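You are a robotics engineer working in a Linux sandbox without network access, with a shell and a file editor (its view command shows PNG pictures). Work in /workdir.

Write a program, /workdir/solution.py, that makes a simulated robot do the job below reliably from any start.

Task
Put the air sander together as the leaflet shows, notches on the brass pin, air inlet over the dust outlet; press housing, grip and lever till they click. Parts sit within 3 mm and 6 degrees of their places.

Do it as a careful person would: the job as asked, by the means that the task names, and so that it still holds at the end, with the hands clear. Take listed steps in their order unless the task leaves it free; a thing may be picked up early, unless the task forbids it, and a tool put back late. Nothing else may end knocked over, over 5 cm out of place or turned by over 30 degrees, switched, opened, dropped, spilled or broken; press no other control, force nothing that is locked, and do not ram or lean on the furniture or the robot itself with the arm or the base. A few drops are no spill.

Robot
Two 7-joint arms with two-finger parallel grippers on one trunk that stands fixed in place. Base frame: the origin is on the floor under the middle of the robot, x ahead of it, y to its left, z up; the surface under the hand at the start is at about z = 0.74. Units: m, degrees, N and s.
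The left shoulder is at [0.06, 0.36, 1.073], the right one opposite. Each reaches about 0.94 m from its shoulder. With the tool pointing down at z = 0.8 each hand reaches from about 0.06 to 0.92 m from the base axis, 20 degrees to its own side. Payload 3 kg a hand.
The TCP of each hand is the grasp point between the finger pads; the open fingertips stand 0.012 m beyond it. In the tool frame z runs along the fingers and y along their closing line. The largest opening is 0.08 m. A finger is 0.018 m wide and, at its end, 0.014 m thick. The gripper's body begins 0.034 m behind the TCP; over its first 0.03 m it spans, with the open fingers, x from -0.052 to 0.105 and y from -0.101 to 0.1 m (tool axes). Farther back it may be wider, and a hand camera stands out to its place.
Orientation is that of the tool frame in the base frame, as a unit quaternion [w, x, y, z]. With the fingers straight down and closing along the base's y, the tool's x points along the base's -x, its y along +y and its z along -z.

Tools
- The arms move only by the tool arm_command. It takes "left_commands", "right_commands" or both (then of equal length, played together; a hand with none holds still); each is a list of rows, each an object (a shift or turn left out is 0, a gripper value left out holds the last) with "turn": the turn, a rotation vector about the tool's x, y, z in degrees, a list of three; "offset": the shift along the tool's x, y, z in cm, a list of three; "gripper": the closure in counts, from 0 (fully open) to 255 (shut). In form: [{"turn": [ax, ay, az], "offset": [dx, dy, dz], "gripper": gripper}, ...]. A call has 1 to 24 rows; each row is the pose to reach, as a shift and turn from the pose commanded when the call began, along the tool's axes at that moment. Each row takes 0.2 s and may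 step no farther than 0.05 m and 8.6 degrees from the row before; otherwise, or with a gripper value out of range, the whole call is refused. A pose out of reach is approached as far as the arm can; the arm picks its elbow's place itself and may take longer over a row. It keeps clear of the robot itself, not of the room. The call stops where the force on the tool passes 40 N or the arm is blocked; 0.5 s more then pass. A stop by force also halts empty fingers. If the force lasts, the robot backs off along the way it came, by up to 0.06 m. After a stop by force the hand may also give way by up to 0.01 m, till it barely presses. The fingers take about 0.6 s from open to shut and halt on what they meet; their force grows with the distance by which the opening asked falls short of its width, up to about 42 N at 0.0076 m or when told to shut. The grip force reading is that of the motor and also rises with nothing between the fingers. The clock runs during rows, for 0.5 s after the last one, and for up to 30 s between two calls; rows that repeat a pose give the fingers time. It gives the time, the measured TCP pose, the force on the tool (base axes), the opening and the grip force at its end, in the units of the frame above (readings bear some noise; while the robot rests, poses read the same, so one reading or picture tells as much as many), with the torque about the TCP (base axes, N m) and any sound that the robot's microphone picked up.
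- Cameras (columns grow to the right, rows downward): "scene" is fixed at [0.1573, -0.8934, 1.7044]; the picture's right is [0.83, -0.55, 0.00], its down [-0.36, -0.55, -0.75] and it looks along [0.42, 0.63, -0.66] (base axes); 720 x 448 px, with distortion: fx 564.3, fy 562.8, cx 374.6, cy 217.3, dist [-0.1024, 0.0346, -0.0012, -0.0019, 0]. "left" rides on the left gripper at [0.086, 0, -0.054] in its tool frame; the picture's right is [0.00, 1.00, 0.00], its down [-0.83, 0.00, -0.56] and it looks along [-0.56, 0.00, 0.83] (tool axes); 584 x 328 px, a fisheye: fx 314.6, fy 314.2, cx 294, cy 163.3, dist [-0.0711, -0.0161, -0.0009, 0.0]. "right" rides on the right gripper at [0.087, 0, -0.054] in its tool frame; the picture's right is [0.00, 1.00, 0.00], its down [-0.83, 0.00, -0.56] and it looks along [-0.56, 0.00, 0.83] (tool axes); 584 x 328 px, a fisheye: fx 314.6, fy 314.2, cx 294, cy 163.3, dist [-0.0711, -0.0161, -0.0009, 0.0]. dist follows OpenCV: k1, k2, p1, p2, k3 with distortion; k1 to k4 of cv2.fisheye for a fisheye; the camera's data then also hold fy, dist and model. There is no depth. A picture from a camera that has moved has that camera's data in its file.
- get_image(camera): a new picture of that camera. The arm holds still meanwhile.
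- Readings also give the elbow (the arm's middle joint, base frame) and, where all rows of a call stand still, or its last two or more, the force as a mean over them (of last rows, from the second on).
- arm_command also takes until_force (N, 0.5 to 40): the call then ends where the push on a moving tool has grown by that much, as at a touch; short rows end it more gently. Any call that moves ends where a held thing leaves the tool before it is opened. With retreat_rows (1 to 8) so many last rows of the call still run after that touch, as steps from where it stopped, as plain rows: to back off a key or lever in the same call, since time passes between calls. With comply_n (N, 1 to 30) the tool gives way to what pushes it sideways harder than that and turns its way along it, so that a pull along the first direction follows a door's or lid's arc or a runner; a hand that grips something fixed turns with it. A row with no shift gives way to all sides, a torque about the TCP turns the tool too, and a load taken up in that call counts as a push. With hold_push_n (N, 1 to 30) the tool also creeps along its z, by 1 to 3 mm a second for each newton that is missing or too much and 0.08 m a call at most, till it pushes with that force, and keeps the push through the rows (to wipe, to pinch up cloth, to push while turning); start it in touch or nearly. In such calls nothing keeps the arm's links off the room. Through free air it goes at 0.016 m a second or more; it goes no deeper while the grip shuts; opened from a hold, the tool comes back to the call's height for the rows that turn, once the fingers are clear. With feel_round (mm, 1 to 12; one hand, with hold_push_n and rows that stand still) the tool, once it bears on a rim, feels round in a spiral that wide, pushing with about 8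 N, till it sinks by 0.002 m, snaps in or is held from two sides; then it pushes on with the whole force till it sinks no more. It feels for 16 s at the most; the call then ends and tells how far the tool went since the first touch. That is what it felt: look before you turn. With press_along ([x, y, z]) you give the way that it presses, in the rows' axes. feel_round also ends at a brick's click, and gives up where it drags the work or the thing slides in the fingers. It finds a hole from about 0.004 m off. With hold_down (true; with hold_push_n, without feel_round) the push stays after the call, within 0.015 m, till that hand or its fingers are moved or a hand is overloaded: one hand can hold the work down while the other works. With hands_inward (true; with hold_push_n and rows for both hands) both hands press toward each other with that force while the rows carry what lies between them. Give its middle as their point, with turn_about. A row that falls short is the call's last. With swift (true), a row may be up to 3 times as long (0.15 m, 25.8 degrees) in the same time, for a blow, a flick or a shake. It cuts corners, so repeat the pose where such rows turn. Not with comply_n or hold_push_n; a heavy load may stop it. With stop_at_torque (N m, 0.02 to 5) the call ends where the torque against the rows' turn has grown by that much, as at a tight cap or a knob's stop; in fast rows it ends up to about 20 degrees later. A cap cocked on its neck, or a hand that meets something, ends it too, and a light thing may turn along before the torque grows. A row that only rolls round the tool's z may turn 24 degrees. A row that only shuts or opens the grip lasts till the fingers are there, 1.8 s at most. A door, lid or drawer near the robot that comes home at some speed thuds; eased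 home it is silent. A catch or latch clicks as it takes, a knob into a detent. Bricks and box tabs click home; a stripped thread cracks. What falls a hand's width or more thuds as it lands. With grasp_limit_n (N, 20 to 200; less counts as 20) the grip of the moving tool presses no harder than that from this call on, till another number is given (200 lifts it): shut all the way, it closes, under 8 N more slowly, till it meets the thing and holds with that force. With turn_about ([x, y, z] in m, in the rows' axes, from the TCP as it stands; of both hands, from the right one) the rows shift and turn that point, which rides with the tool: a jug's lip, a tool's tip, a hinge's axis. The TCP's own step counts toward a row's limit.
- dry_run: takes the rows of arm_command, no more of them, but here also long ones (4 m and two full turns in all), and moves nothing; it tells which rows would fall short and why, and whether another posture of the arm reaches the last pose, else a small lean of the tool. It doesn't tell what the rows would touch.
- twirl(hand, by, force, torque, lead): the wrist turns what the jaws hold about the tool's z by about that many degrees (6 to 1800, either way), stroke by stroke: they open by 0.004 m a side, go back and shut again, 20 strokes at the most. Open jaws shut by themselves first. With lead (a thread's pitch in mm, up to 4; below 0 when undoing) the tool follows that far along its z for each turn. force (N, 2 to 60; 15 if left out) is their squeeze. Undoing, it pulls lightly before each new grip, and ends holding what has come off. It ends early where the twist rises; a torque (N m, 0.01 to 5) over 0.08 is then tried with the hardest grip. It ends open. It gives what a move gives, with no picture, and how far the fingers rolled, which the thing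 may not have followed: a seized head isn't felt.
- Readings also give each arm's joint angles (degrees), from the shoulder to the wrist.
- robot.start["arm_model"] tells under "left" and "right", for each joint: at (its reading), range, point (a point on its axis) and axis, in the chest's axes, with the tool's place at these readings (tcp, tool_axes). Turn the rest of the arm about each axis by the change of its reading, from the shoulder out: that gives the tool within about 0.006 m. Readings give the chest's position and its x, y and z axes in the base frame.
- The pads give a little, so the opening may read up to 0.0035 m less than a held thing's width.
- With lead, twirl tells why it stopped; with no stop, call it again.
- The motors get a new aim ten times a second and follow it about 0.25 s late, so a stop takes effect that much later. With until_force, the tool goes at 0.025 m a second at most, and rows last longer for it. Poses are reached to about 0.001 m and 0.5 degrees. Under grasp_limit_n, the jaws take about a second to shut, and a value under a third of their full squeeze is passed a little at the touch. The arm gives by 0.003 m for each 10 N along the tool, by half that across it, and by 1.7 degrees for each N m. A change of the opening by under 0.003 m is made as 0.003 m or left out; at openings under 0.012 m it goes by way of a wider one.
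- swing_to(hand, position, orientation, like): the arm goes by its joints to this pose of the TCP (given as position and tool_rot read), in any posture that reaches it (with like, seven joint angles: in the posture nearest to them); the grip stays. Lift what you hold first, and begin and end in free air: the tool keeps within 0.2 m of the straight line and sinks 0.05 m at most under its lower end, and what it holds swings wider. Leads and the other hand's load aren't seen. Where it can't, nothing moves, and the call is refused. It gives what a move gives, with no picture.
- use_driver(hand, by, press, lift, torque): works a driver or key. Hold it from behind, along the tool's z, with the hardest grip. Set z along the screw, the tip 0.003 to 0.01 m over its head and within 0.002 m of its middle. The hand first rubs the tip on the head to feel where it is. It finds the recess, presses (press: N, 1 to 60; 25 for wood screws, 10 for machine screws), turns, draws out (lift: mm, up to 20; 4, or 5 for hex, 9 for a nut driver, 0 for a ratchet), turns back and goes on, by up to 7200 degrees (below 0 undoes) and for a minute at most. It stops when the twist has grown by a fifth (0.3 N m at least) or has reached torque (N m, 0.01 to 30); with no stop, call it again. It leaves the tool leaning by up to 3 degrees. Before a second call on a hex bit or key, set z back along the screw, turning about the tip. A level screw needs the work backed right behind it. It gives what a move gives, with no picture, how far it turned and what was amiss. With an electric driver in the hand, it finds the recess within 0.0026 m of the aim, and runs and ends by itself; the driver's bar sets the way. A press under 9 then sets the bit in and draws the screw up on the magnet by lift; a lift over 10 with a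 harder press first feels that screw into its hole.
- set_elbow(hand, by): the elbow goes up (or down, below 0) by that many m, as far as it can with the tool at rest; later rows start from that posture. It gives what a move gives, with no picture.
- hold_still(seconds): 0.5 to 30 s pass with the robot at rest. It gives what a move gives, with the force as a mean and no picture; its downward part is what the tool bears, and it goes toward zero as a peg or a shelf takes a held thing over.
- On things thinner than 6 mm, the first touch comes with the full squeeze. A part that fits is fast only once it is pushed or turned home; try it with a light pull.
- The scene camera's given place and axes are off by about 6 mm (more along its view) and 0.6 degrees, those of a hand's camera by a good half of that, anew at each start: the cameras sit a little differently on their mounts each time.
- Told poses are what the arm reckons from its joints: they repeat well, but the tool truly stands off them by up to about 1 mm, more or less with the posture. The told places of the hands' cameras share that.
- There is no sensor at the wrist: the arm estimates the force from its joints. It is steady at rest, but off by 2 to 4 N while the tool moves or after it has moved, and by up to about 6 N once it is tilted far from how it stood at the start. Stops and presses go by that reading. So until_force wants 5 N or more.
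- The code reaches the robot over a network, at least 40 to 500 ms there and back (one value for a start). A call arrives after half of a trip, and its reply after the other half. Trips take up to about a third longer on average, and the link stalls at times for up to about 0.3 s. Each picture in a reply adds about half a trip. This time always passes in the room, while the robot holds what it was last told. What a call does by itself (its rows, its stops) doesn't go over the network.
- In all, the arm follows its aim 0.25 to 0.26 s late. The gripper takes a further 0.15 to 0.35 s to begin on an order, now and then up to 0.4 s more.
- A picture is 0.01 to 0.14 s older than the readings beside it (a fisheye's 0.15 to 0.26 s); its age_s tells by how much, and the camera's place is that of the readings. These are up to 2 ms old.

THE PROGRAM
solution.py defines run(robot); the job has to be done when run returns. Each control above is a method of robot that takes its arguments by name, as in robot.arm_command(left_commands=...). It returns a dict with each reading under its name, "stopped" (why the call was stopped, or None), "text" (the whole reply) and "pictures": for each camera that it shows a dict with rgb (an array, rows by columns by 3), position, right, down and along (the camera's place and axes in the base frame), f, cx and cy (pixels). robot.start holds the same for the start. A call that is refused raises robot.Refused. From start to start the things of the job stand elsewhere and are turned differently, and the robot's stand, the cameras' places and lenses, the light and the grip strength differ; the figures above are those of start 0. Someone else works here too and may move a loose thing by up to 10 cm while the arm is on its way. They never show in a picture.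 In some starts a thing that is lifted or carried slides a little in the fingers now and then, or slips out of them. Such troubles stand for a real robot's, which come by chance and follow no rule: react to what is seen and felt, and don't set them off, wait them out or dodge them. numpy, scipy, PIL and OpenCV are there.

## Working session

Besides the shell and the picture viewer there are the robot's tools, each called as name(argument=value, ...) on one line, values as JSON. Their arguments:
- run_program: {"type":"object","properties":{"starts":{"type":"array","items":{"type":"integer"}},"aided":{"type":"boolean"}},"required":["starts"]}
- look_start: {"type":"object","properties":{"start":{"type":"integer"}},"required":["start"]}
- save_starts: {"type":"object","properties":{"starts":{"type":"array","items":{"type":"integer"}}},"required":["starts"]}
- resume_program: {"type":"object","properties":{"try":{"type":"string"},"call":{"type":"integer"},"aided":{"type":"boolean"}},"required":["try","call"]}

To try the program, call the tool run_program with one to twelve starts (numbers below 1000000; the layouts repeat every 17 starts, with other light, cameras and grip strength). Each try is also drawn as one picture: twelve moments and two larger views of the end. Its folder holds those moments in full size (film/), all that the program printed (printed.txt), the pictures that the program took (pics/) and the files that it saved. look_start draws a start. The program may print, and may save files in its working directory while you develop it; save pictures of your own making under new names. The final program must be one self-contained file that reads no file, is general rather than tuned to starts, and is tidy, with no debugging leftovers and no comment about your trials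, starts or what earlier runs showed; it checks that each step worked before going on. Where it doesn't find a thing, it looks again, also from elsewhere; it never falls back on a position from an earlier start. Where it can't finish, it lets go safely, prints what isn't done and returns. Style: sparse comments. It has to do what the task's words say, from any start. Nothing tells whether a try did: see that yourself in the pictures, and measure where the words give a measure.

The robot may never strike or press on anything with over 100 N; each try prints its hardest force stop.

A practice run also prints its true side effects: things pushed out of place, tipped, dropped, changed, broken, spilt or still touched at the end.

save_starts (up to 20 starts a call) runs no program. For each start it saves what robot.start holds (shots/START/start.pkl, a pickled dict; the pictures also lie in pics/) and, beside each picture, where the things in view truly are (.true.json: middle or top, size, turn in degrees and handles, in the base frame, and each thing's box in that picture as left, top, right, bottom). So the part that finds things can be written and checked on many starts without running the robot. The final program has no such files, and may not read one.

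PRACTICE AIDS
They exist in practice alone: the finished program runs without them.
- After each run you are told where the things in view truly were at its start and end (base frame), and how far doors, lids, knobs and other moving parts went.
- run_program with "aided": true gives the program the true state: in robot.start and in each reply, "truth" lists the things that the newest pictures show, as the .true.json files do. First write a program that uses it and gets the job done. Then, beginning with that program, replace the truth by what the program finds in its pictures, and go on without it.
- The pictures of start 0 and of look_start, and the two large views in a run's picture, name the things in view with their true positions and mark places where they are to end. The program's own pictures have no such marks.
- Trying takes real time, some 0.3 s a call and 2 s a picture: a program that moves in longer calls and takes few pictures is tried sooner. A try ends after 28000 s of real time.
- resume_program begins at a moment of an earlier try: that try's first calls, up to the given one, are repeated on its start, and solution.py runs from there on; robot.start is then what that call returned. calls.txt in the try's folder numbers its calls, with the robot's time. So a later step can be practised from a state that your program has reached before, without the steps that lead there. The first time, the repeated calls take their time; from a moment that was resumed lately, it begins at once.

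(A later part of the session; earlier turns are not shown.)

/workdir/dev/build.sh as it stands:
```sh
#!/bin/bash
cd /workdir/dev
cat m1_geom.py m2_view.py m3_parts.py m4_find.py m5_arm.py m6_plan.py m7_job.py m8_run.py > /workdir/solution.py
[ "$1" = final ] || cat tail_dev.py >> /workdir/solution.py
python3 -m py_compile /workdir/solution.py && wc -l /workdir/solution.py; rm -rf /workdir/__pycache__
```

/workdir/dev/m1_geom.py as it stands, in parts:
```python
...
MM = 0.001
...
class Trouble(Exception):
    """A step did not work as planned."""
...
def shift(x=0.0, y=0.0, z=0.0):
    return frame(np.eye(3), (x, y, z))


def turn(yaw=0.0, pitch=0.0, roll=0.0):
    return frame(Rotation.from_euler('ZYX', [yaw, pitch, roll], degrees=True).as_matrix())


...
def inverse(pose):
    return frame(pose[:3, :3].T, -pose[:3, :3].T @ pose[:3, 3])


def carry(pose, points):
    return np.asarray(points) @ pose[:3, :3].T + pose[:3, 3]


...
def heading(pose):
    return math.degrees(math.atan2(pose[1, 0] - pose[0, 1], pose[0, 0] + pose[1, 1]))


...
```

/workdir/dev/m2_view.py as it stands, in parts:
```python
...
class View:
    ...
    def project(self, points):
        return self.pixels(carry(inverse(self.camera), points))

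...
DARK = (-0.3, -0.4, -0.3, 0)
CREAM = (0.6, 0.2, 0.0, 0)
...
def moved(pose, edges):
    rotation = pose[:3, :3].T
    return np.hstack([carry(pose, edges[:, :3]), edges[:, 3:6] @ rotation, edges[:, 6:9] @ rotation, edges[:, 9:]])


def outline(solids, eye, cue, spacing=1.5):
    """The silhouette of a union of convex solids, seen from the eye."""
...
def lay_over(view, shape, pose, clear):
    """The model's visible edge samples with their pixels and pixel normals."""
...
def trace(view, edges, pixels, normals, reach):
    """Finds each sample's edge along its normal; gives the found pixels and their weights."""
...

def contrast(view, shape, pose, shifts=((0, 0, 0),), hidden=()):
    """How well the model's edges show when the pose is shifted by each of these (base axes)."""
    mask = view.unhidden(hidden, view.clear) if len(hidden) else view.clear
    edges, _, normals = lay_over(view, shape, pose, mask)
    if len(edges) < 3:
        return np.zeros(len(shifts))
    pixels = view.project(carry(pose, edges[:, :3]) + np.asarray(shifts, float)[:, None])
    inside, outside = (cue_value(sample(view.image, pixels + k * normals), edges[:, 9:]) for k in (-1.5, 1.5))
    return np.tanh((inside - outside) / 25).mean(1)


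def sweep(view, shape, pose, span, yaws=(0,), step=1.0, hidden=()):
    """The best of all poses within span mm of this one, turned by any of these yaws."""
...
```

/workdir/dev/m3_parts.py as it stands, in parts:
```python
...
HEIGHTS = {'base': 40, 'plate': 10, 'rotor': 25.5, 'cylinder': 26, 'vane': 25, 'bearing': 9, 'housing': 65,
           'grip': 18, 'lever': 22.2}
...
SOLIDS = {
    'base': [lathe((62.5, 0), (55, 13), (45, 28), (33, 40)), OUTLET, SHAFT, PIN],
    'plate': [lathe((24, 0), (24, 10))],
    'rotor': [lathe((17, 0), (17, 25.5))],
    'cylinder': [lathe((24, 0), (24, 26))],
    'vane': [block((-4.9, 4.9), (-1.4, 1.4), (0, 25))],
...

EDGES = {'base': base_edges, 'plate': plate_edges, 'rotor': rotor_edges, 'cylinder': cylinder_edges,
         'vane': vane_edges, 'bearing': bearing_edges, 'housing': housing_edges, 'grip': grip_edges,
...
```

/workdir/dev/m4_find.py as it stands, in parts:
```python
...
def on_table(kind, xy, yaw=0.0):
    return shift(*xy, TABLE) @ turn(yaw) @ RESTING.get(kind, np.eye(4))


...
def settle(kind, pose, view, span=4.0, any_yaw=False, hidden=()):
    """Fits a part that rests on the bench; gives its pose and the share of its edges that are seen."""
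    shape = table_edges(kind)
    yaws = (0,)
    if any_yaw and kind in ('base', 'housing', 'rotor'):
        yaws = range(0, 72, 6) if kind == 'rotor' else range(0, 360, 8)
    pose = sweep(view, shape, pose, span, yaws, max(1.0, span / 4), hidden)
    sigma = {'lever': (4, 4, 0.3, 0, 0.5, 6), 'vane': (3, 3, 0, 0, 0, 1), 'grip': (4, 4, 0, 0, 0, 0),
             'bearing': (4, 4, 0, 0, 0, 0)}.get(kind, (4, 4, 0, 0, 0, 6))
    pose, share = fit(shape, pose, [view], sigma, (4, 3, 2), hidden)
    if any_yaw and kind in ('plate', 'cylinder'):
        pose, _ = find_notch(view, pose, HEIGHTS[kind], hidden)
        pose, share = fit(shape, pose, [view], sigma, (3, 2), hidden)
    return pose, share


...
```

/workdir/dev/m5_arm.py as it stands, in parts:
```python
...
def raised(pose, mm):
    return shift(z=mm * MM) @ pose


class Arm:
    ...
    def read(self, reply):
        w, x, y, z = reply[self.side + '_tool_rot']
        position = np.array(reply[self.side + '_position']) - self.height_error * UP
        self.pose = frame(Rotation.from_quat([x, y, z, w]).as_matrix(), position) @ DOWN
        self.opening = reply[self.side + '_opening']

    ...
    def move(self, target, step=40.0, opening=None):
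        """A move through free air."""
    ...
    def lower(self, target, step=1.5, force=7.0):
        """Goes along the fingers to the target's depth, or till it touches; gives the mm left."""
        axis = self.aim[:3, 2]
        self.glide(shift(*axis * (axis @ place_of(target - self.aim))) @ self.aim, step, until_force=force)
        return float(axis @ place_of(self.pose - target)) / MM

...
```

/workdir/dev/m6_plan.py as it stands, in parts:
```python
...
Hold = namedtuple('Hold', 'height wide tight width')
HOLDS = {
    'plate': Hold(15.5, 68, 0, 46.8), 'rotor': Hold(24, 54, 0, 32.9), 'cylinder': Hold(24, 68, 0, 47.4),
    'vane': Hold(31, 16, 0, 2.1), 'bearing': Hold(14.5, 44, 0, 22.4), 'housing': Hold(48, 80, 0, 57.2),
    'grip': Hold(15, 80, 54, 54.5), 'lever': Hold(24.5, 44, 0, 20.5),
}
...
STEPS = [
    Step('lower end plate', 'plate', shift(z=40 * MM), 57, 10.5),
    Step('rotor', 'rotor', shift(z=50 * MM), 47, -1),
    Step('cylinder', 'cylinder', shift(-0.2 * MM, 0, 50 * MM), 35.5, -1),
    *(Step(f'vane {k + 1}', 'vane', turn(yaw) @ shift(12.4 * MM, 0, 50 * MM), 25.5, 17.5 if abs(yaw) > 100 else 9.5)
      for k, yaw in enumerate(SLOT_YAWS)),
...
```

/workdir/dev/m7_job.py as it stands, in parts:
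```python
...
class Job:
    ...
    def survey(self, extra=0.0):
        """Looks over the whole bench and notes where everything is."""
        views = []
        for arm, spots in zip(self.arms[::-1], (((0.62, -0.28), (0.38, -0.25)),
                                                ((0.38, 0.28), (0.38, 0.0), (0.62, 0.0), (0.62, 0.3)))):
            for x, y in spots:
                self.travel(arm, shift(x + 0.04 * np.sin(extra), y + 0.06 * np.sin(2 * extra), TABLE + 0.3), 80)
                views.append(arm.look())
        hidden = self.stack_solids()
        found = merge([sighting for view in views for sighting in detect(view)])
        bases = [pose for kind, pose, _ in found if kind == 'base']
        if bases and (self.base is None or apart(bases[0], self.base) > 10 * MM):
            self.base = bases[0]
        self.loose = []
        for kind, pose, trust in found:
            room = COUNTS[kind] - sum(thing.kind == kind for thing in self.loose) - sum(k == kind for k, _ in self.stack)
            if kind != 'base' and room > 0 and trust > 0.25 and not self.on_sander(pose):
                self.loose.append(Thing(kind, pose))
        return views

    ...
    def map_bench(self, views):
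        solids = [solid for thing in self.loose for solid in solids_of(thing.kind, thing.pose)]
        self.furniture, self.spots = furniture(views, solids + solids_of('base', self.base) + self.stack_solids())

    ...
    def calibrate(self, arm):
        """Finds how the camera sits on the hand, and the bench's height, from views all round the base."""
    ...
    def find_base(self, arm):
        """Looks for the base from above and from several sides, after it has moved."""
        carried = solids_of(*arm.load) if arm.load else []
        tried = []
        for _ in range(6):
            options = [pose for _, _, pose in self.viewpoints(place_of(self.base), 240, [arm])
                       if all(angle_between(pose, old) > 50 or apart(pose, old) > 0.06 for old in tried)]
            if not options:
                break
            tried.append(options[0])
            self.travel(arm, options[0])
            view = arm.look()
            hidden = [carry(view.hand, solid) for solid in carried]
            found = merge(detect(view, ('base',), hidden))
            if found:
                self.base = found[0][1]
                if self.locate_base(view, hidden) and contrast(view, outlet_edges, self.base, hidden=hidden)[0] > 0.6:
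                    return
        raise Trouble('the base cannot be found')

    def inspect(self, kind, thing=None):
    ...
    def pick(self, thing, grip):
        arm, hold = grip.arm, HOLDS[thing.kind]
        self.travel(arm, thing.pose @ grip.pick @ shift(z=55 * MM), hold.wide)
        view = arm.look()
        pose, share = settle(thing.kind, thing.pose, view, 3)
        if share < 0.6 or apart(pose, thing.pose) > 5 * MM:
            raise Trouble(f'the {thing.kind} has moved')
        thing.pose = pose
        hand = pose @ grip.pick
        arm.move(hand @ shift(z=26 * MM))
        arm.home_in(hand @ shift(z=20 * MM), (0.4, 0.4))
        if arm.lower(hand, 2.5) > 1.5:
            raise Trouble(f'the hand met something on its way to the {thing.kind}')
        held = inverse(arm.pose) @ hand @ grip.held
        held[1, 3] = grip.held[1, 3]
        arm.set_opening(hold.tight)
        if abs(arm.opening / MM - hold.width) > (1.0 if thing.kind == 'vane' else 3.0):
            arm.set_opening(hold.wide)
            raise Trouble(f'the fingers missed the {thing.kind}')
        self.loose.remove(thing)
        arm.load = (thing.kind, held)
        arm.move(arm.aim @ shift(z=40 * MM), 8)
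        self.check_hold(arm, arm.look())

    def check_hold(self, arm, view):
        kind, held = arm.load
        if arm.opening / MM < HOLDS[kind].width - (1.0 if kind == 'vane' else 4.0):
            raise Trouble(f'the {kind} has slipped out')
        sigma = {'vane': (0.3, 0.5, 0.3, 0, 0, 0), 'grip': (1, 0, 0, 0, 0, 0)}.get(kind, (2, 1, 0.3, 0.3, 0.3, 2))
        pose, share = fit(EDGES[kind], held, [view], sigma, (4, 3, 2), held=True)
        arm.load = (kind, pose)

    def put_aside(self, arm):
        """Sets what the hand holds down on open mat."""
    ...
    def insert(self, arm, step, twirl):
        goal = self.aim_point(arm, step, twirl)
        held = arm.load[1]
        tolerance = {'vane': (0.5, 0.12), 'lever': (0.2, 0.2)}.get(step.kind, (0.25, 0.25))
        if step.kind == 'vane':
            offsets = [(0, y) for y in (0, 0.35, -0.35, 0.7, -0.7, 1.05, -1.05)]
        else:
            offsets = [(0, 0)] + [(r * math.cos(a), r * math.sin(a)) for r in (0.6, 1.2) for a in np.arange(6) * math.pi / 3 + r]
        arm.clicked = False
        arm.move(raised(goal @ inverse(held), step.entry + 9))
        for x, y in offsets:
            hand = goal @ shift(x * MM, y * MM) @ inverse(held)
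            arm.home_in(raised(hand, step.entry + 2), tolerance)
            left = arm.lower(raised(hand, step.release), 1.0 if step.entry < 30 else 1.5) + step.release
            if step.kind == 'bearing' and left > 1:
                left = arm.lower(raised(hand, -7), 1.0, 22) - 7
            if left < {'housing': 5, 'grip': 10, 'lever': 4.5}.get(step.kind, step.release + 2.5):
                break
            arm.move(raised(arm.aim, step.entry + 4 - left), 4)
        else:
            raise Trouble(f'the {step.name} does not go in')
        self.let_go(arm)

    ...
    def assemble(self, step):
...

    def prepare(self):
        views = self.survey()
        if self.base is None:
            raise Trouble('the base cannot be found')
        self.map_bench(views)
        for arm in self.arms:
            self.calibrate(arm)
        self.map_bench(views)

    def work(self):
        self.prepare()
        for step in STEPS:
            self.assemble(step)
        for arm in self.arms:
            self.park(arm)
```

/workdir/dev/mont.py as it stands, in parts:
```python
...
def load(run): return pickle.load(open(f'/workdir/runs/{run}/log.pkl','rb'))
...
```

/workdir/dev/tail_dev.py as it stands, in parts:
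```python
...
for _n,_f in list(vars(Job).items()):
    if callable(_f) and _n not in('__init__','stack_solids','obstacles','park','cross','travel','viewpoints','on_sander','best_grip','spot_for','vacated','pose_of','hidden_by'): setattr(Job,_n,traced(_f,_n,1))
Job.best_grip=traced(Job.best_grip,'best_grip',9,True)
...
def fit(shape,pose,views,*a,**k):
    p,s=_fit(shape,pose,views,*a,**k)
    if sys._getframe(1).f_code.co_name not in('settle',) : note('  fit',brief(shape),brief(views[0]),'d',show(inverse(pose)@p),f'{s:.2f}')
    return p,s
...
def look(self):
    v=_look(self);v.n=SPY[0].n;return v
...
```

View /workdir/dev/a.png

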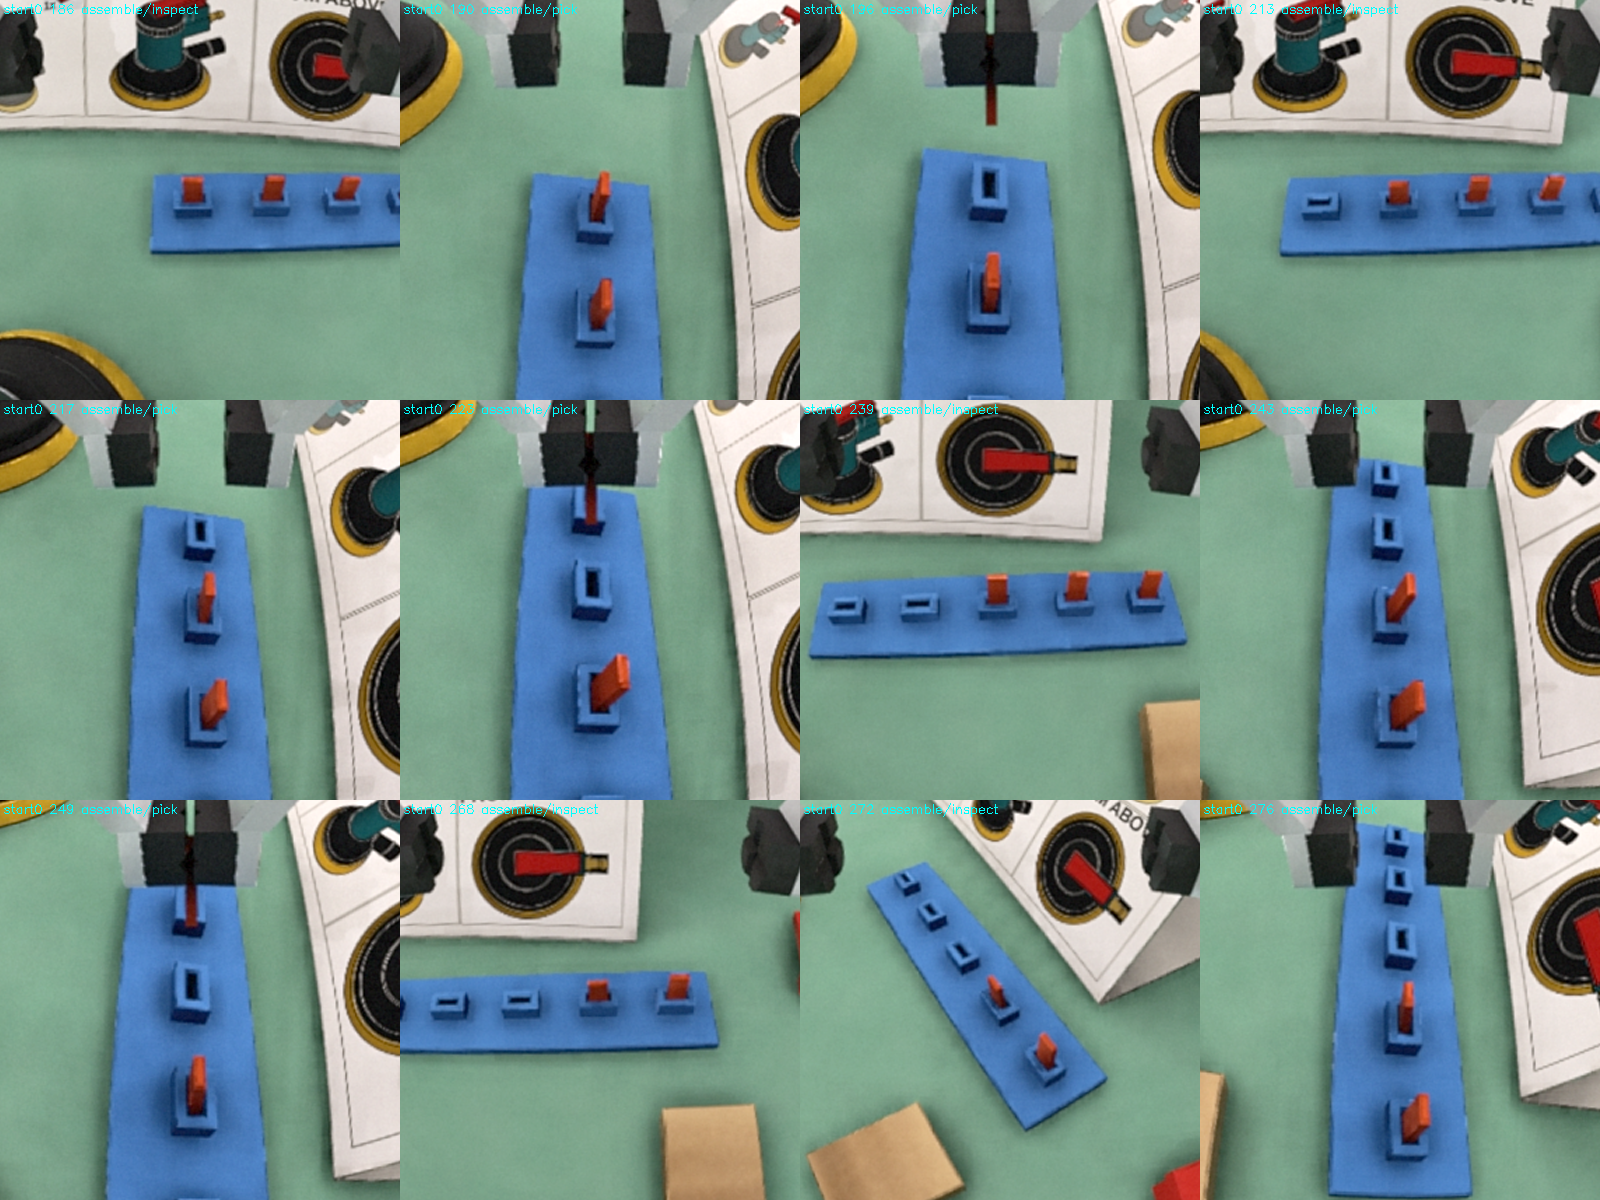

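```bash
cd /workdir/dev; python3 - <<'EOF'
import re
def sub(f,a,b,n=1):
    s=open(f).read();assert s.count(a)>=1,(f,a);open(f,'w').write(s.replace(a,b) if n==0 else s.replace(a,b,n))
# vane lean
sub('m4_find.py',"""    pose = sweep(view, shape, pose, span, yaws, max(1.0, span / 4), hidden)
    sigma = {'lever': (4, 4, 0.3, 0, 0.5, 6), 'vane': (3, 3, 0, 0, 0, 1), 'grip': (4, 4, 0, 0, 0, 0),
             'bearing': (4, 4, 0, 0, 0, 0)}.get(kind, (4, 4, 0, 0, 0, 6))
""","""    guesses = [on_table(kind, pose[:2, 3], heading(pose)) @ turn(0, 0, roll) for roll in (0, 10, -10)] if kind == 'vane' else [pose]
    guesses = [sweep(view, shape, guess, span, yaws, max(1.0, span / 4), hidden) for guess in guesses]
    pose = max(guesses, key=lambda guess: contrast(view, shape, guess, hidden=hidden)[0])
    sigma = {'lever': (4, 4, 0.3, 0, 0.5, 6), 'vane': (3, 3, 0, 4, 0, 1), 'grip': (4, 4, 0, 0, 0, 0),
             'bearing': (4, 4, 0, 0, 0, 0)}.get(kind, (4, 4, 0, 0, 0, 6))
""")
sub('m4_find.py',"""        pose, share = fit(shape, pose, [view], sigma, (3, 2), hidden)
    return pose, share
""","""        pose, share = fit(shape, pose, [view], sigma, (3, 2), hidden)
    return (on_table(kind, pose[:2, 3], heading(pose)) if kind == 'vane' else pose), share
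""")
sub('m6_plan.py',"Hold(31, 16, 0, 2.1)","Hold(31, 30, 0, 2.1)")
sub('m3_parts.py',"""EDGES = {'base'""","""def held_edges(kind, eye):
    \"\"\"The edges that show while a part hangs in the fingers.\"\"\"
    edges = EDGES[kind](eye)
    if kind in ('plate', 'rotor', 'cylinder', 'bearing'):
        sides = outline(SOLIDS[kind], eye, CREAM if kind == 'rotor' else DARK)
        edges = np.vstack([edges, sides[sides[:, 2] < (HEIGHTS[kind] - 2) * MM]])
    return edges


EDGES = {'base'""")
sub('m7_job.py',"""        arm.load = (thing.kind, held)
        arm.move(arm.aim @ shift(z=40 * MM), 8)
        self.check_hold(arm, arm.look())
""","""        view = arm.look()
        pose, share = fit(EDGES[thing.kind], view.hand @ held, [view], (1.5, 1.5, 0, 0, 0, 0 if thing.kind == 'vane' else 2), (4, 3, 2))
        if share > 0.6 and thing.kind != 'vane':
            held = inverse(view.hand) @ pose
        arm.load = (thing.kind, held)
        arm.marks = (learn_edges(view, lambda eye: held_edges(thing.kind, eye), held), held)
        arm.move(arm.aim @ shift(z=40 * MM), 8)
        self.check_hold(arm, arm.look())
""")
sub('m7_job.py',"""        sigma = {'vane': (0.3, 0.5, 0.3, 0, 0, 0), 'grip': (1, 0, 0, 0, 0, 0)}.get(kind, (2, 1, 0.3, 0.3, 0.3, 2))
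        pose, share = fit(EDGES[kind], held, [view], sigma, (4, 3, 2), held=True)
        arm.load = (kind, pose)
""","""        marks, first = arm.marks
        sigma = {'vane': (0.7, 0.2, 1, 0, 1, 0), 'lever': (2, 0.2, 2, 0, 3, 0)}.get(kind, (2, 0.2, 2, 0.3, 2, 3))
        slide, share = fit(lambda eye: marks, held @ inverse(first), [view], sigma, (10, 6, 4, 3, 2, 2), held=True)
        arm.load = (kind, slide @ first)
""")
sub('m2_view.py',"""def contrast(view""","""def learn_edges(view, shape, held):
    \"\"\"A held part's edges in the hand's frame, each set to where it shows in this view.\"\"\"
    pose = view.hand @ held
    edges, pixels, normals = lay_over(view, shape, pose, view.clear)
    found, weights = trace(view, edges, pixels, normals, 2)
    off = ((found - pixels) * normals).sum(1)
    rate = ((view.project(carry(pose, edges[:, :3] + MM * edges[:, 6:9])) - pixels) * normals).sum(1)
    edges[:, :3] += (off / np.maximum(rate, 0.3) * MM)[:, None] * edges[:, 6:9]
    return moved(held, edges[(weights > 0.4) & (np.abs(off) < 2) & (rate > 0.3)])


def contrast(view""")
sub('m7_job.py',"""            left = arm.lower(raised(hand, step.release), 1.0 if step.entry < 30 else 1.5) + step.release
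            if step.kind == 'bearing' and left > 1:
                left = arm.lower(raised(hand, -7), 1.0, 22) - 7
""","""            arm.look()
            left = arm.lower(raised(hand, step.release), 1.0 if step.entry < 30 else 1.5, 7 if step.kind == 'vane' else 13) + step.release
            arm.look()
            if step.kind == 'bearing' and left > 1:
                left = arm.lower(raised(hand, -7), 1.0, 22) - 7
""")
sub('m7_job.py',"""    def prepare(self):
        views = self.survey()
        if self.base is None:
            raise Trouble('the base cannot be found')
        self.map_bench(views)
        for arm in self.arms:
            self.calibrate(arm)
        self.map_bench(views)

    def work(self):
        self.prepare()
        for step in STEPS:
            self.assemble(step)
""","""    def prepare(self):
        views = self.survey()
        if self.base is None:
            raise Trouble('the base cannot be found')
        self.map_bench(views)
        for arm in self.arms:
            if not arm.mounting.any():
                self.calibrate(arm)
        self.map_bench(views)

    def recover(self):
        for arm in self.arms:
            arm.aim = arm.pose
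            if arm.load and arm.opening / MM < HOLDS[arm.load[0]].width - (1.0 if arm.load[0] == 'vane' else 4.0):
                arm.load = None
                arm.look()
                self.robot.get_image(camera='scene')
                self.survey()
            if arm.load:
                if arm.load[0] == 'vane':
                    raise RuntimeError('vane in hand')
                self.put_aside(arm)

    def persist(self, action, *arguments):
        for attempt in range(4):
            try:
                return action(*arguments)
            except Trouble as trouble:
                print(trouble)
                self.recover()
        raise Trouble('giving up')

    def work(self):
        self.persist(self.prepare)
        for step in STEPS:
            self.persist(self.assemble, step)
""")
sub('tail_dev.py',"'spot_for'","'persist','spot_for'")
EOF
./build.sh
```

```text
1504 /workdir/solution.py
```

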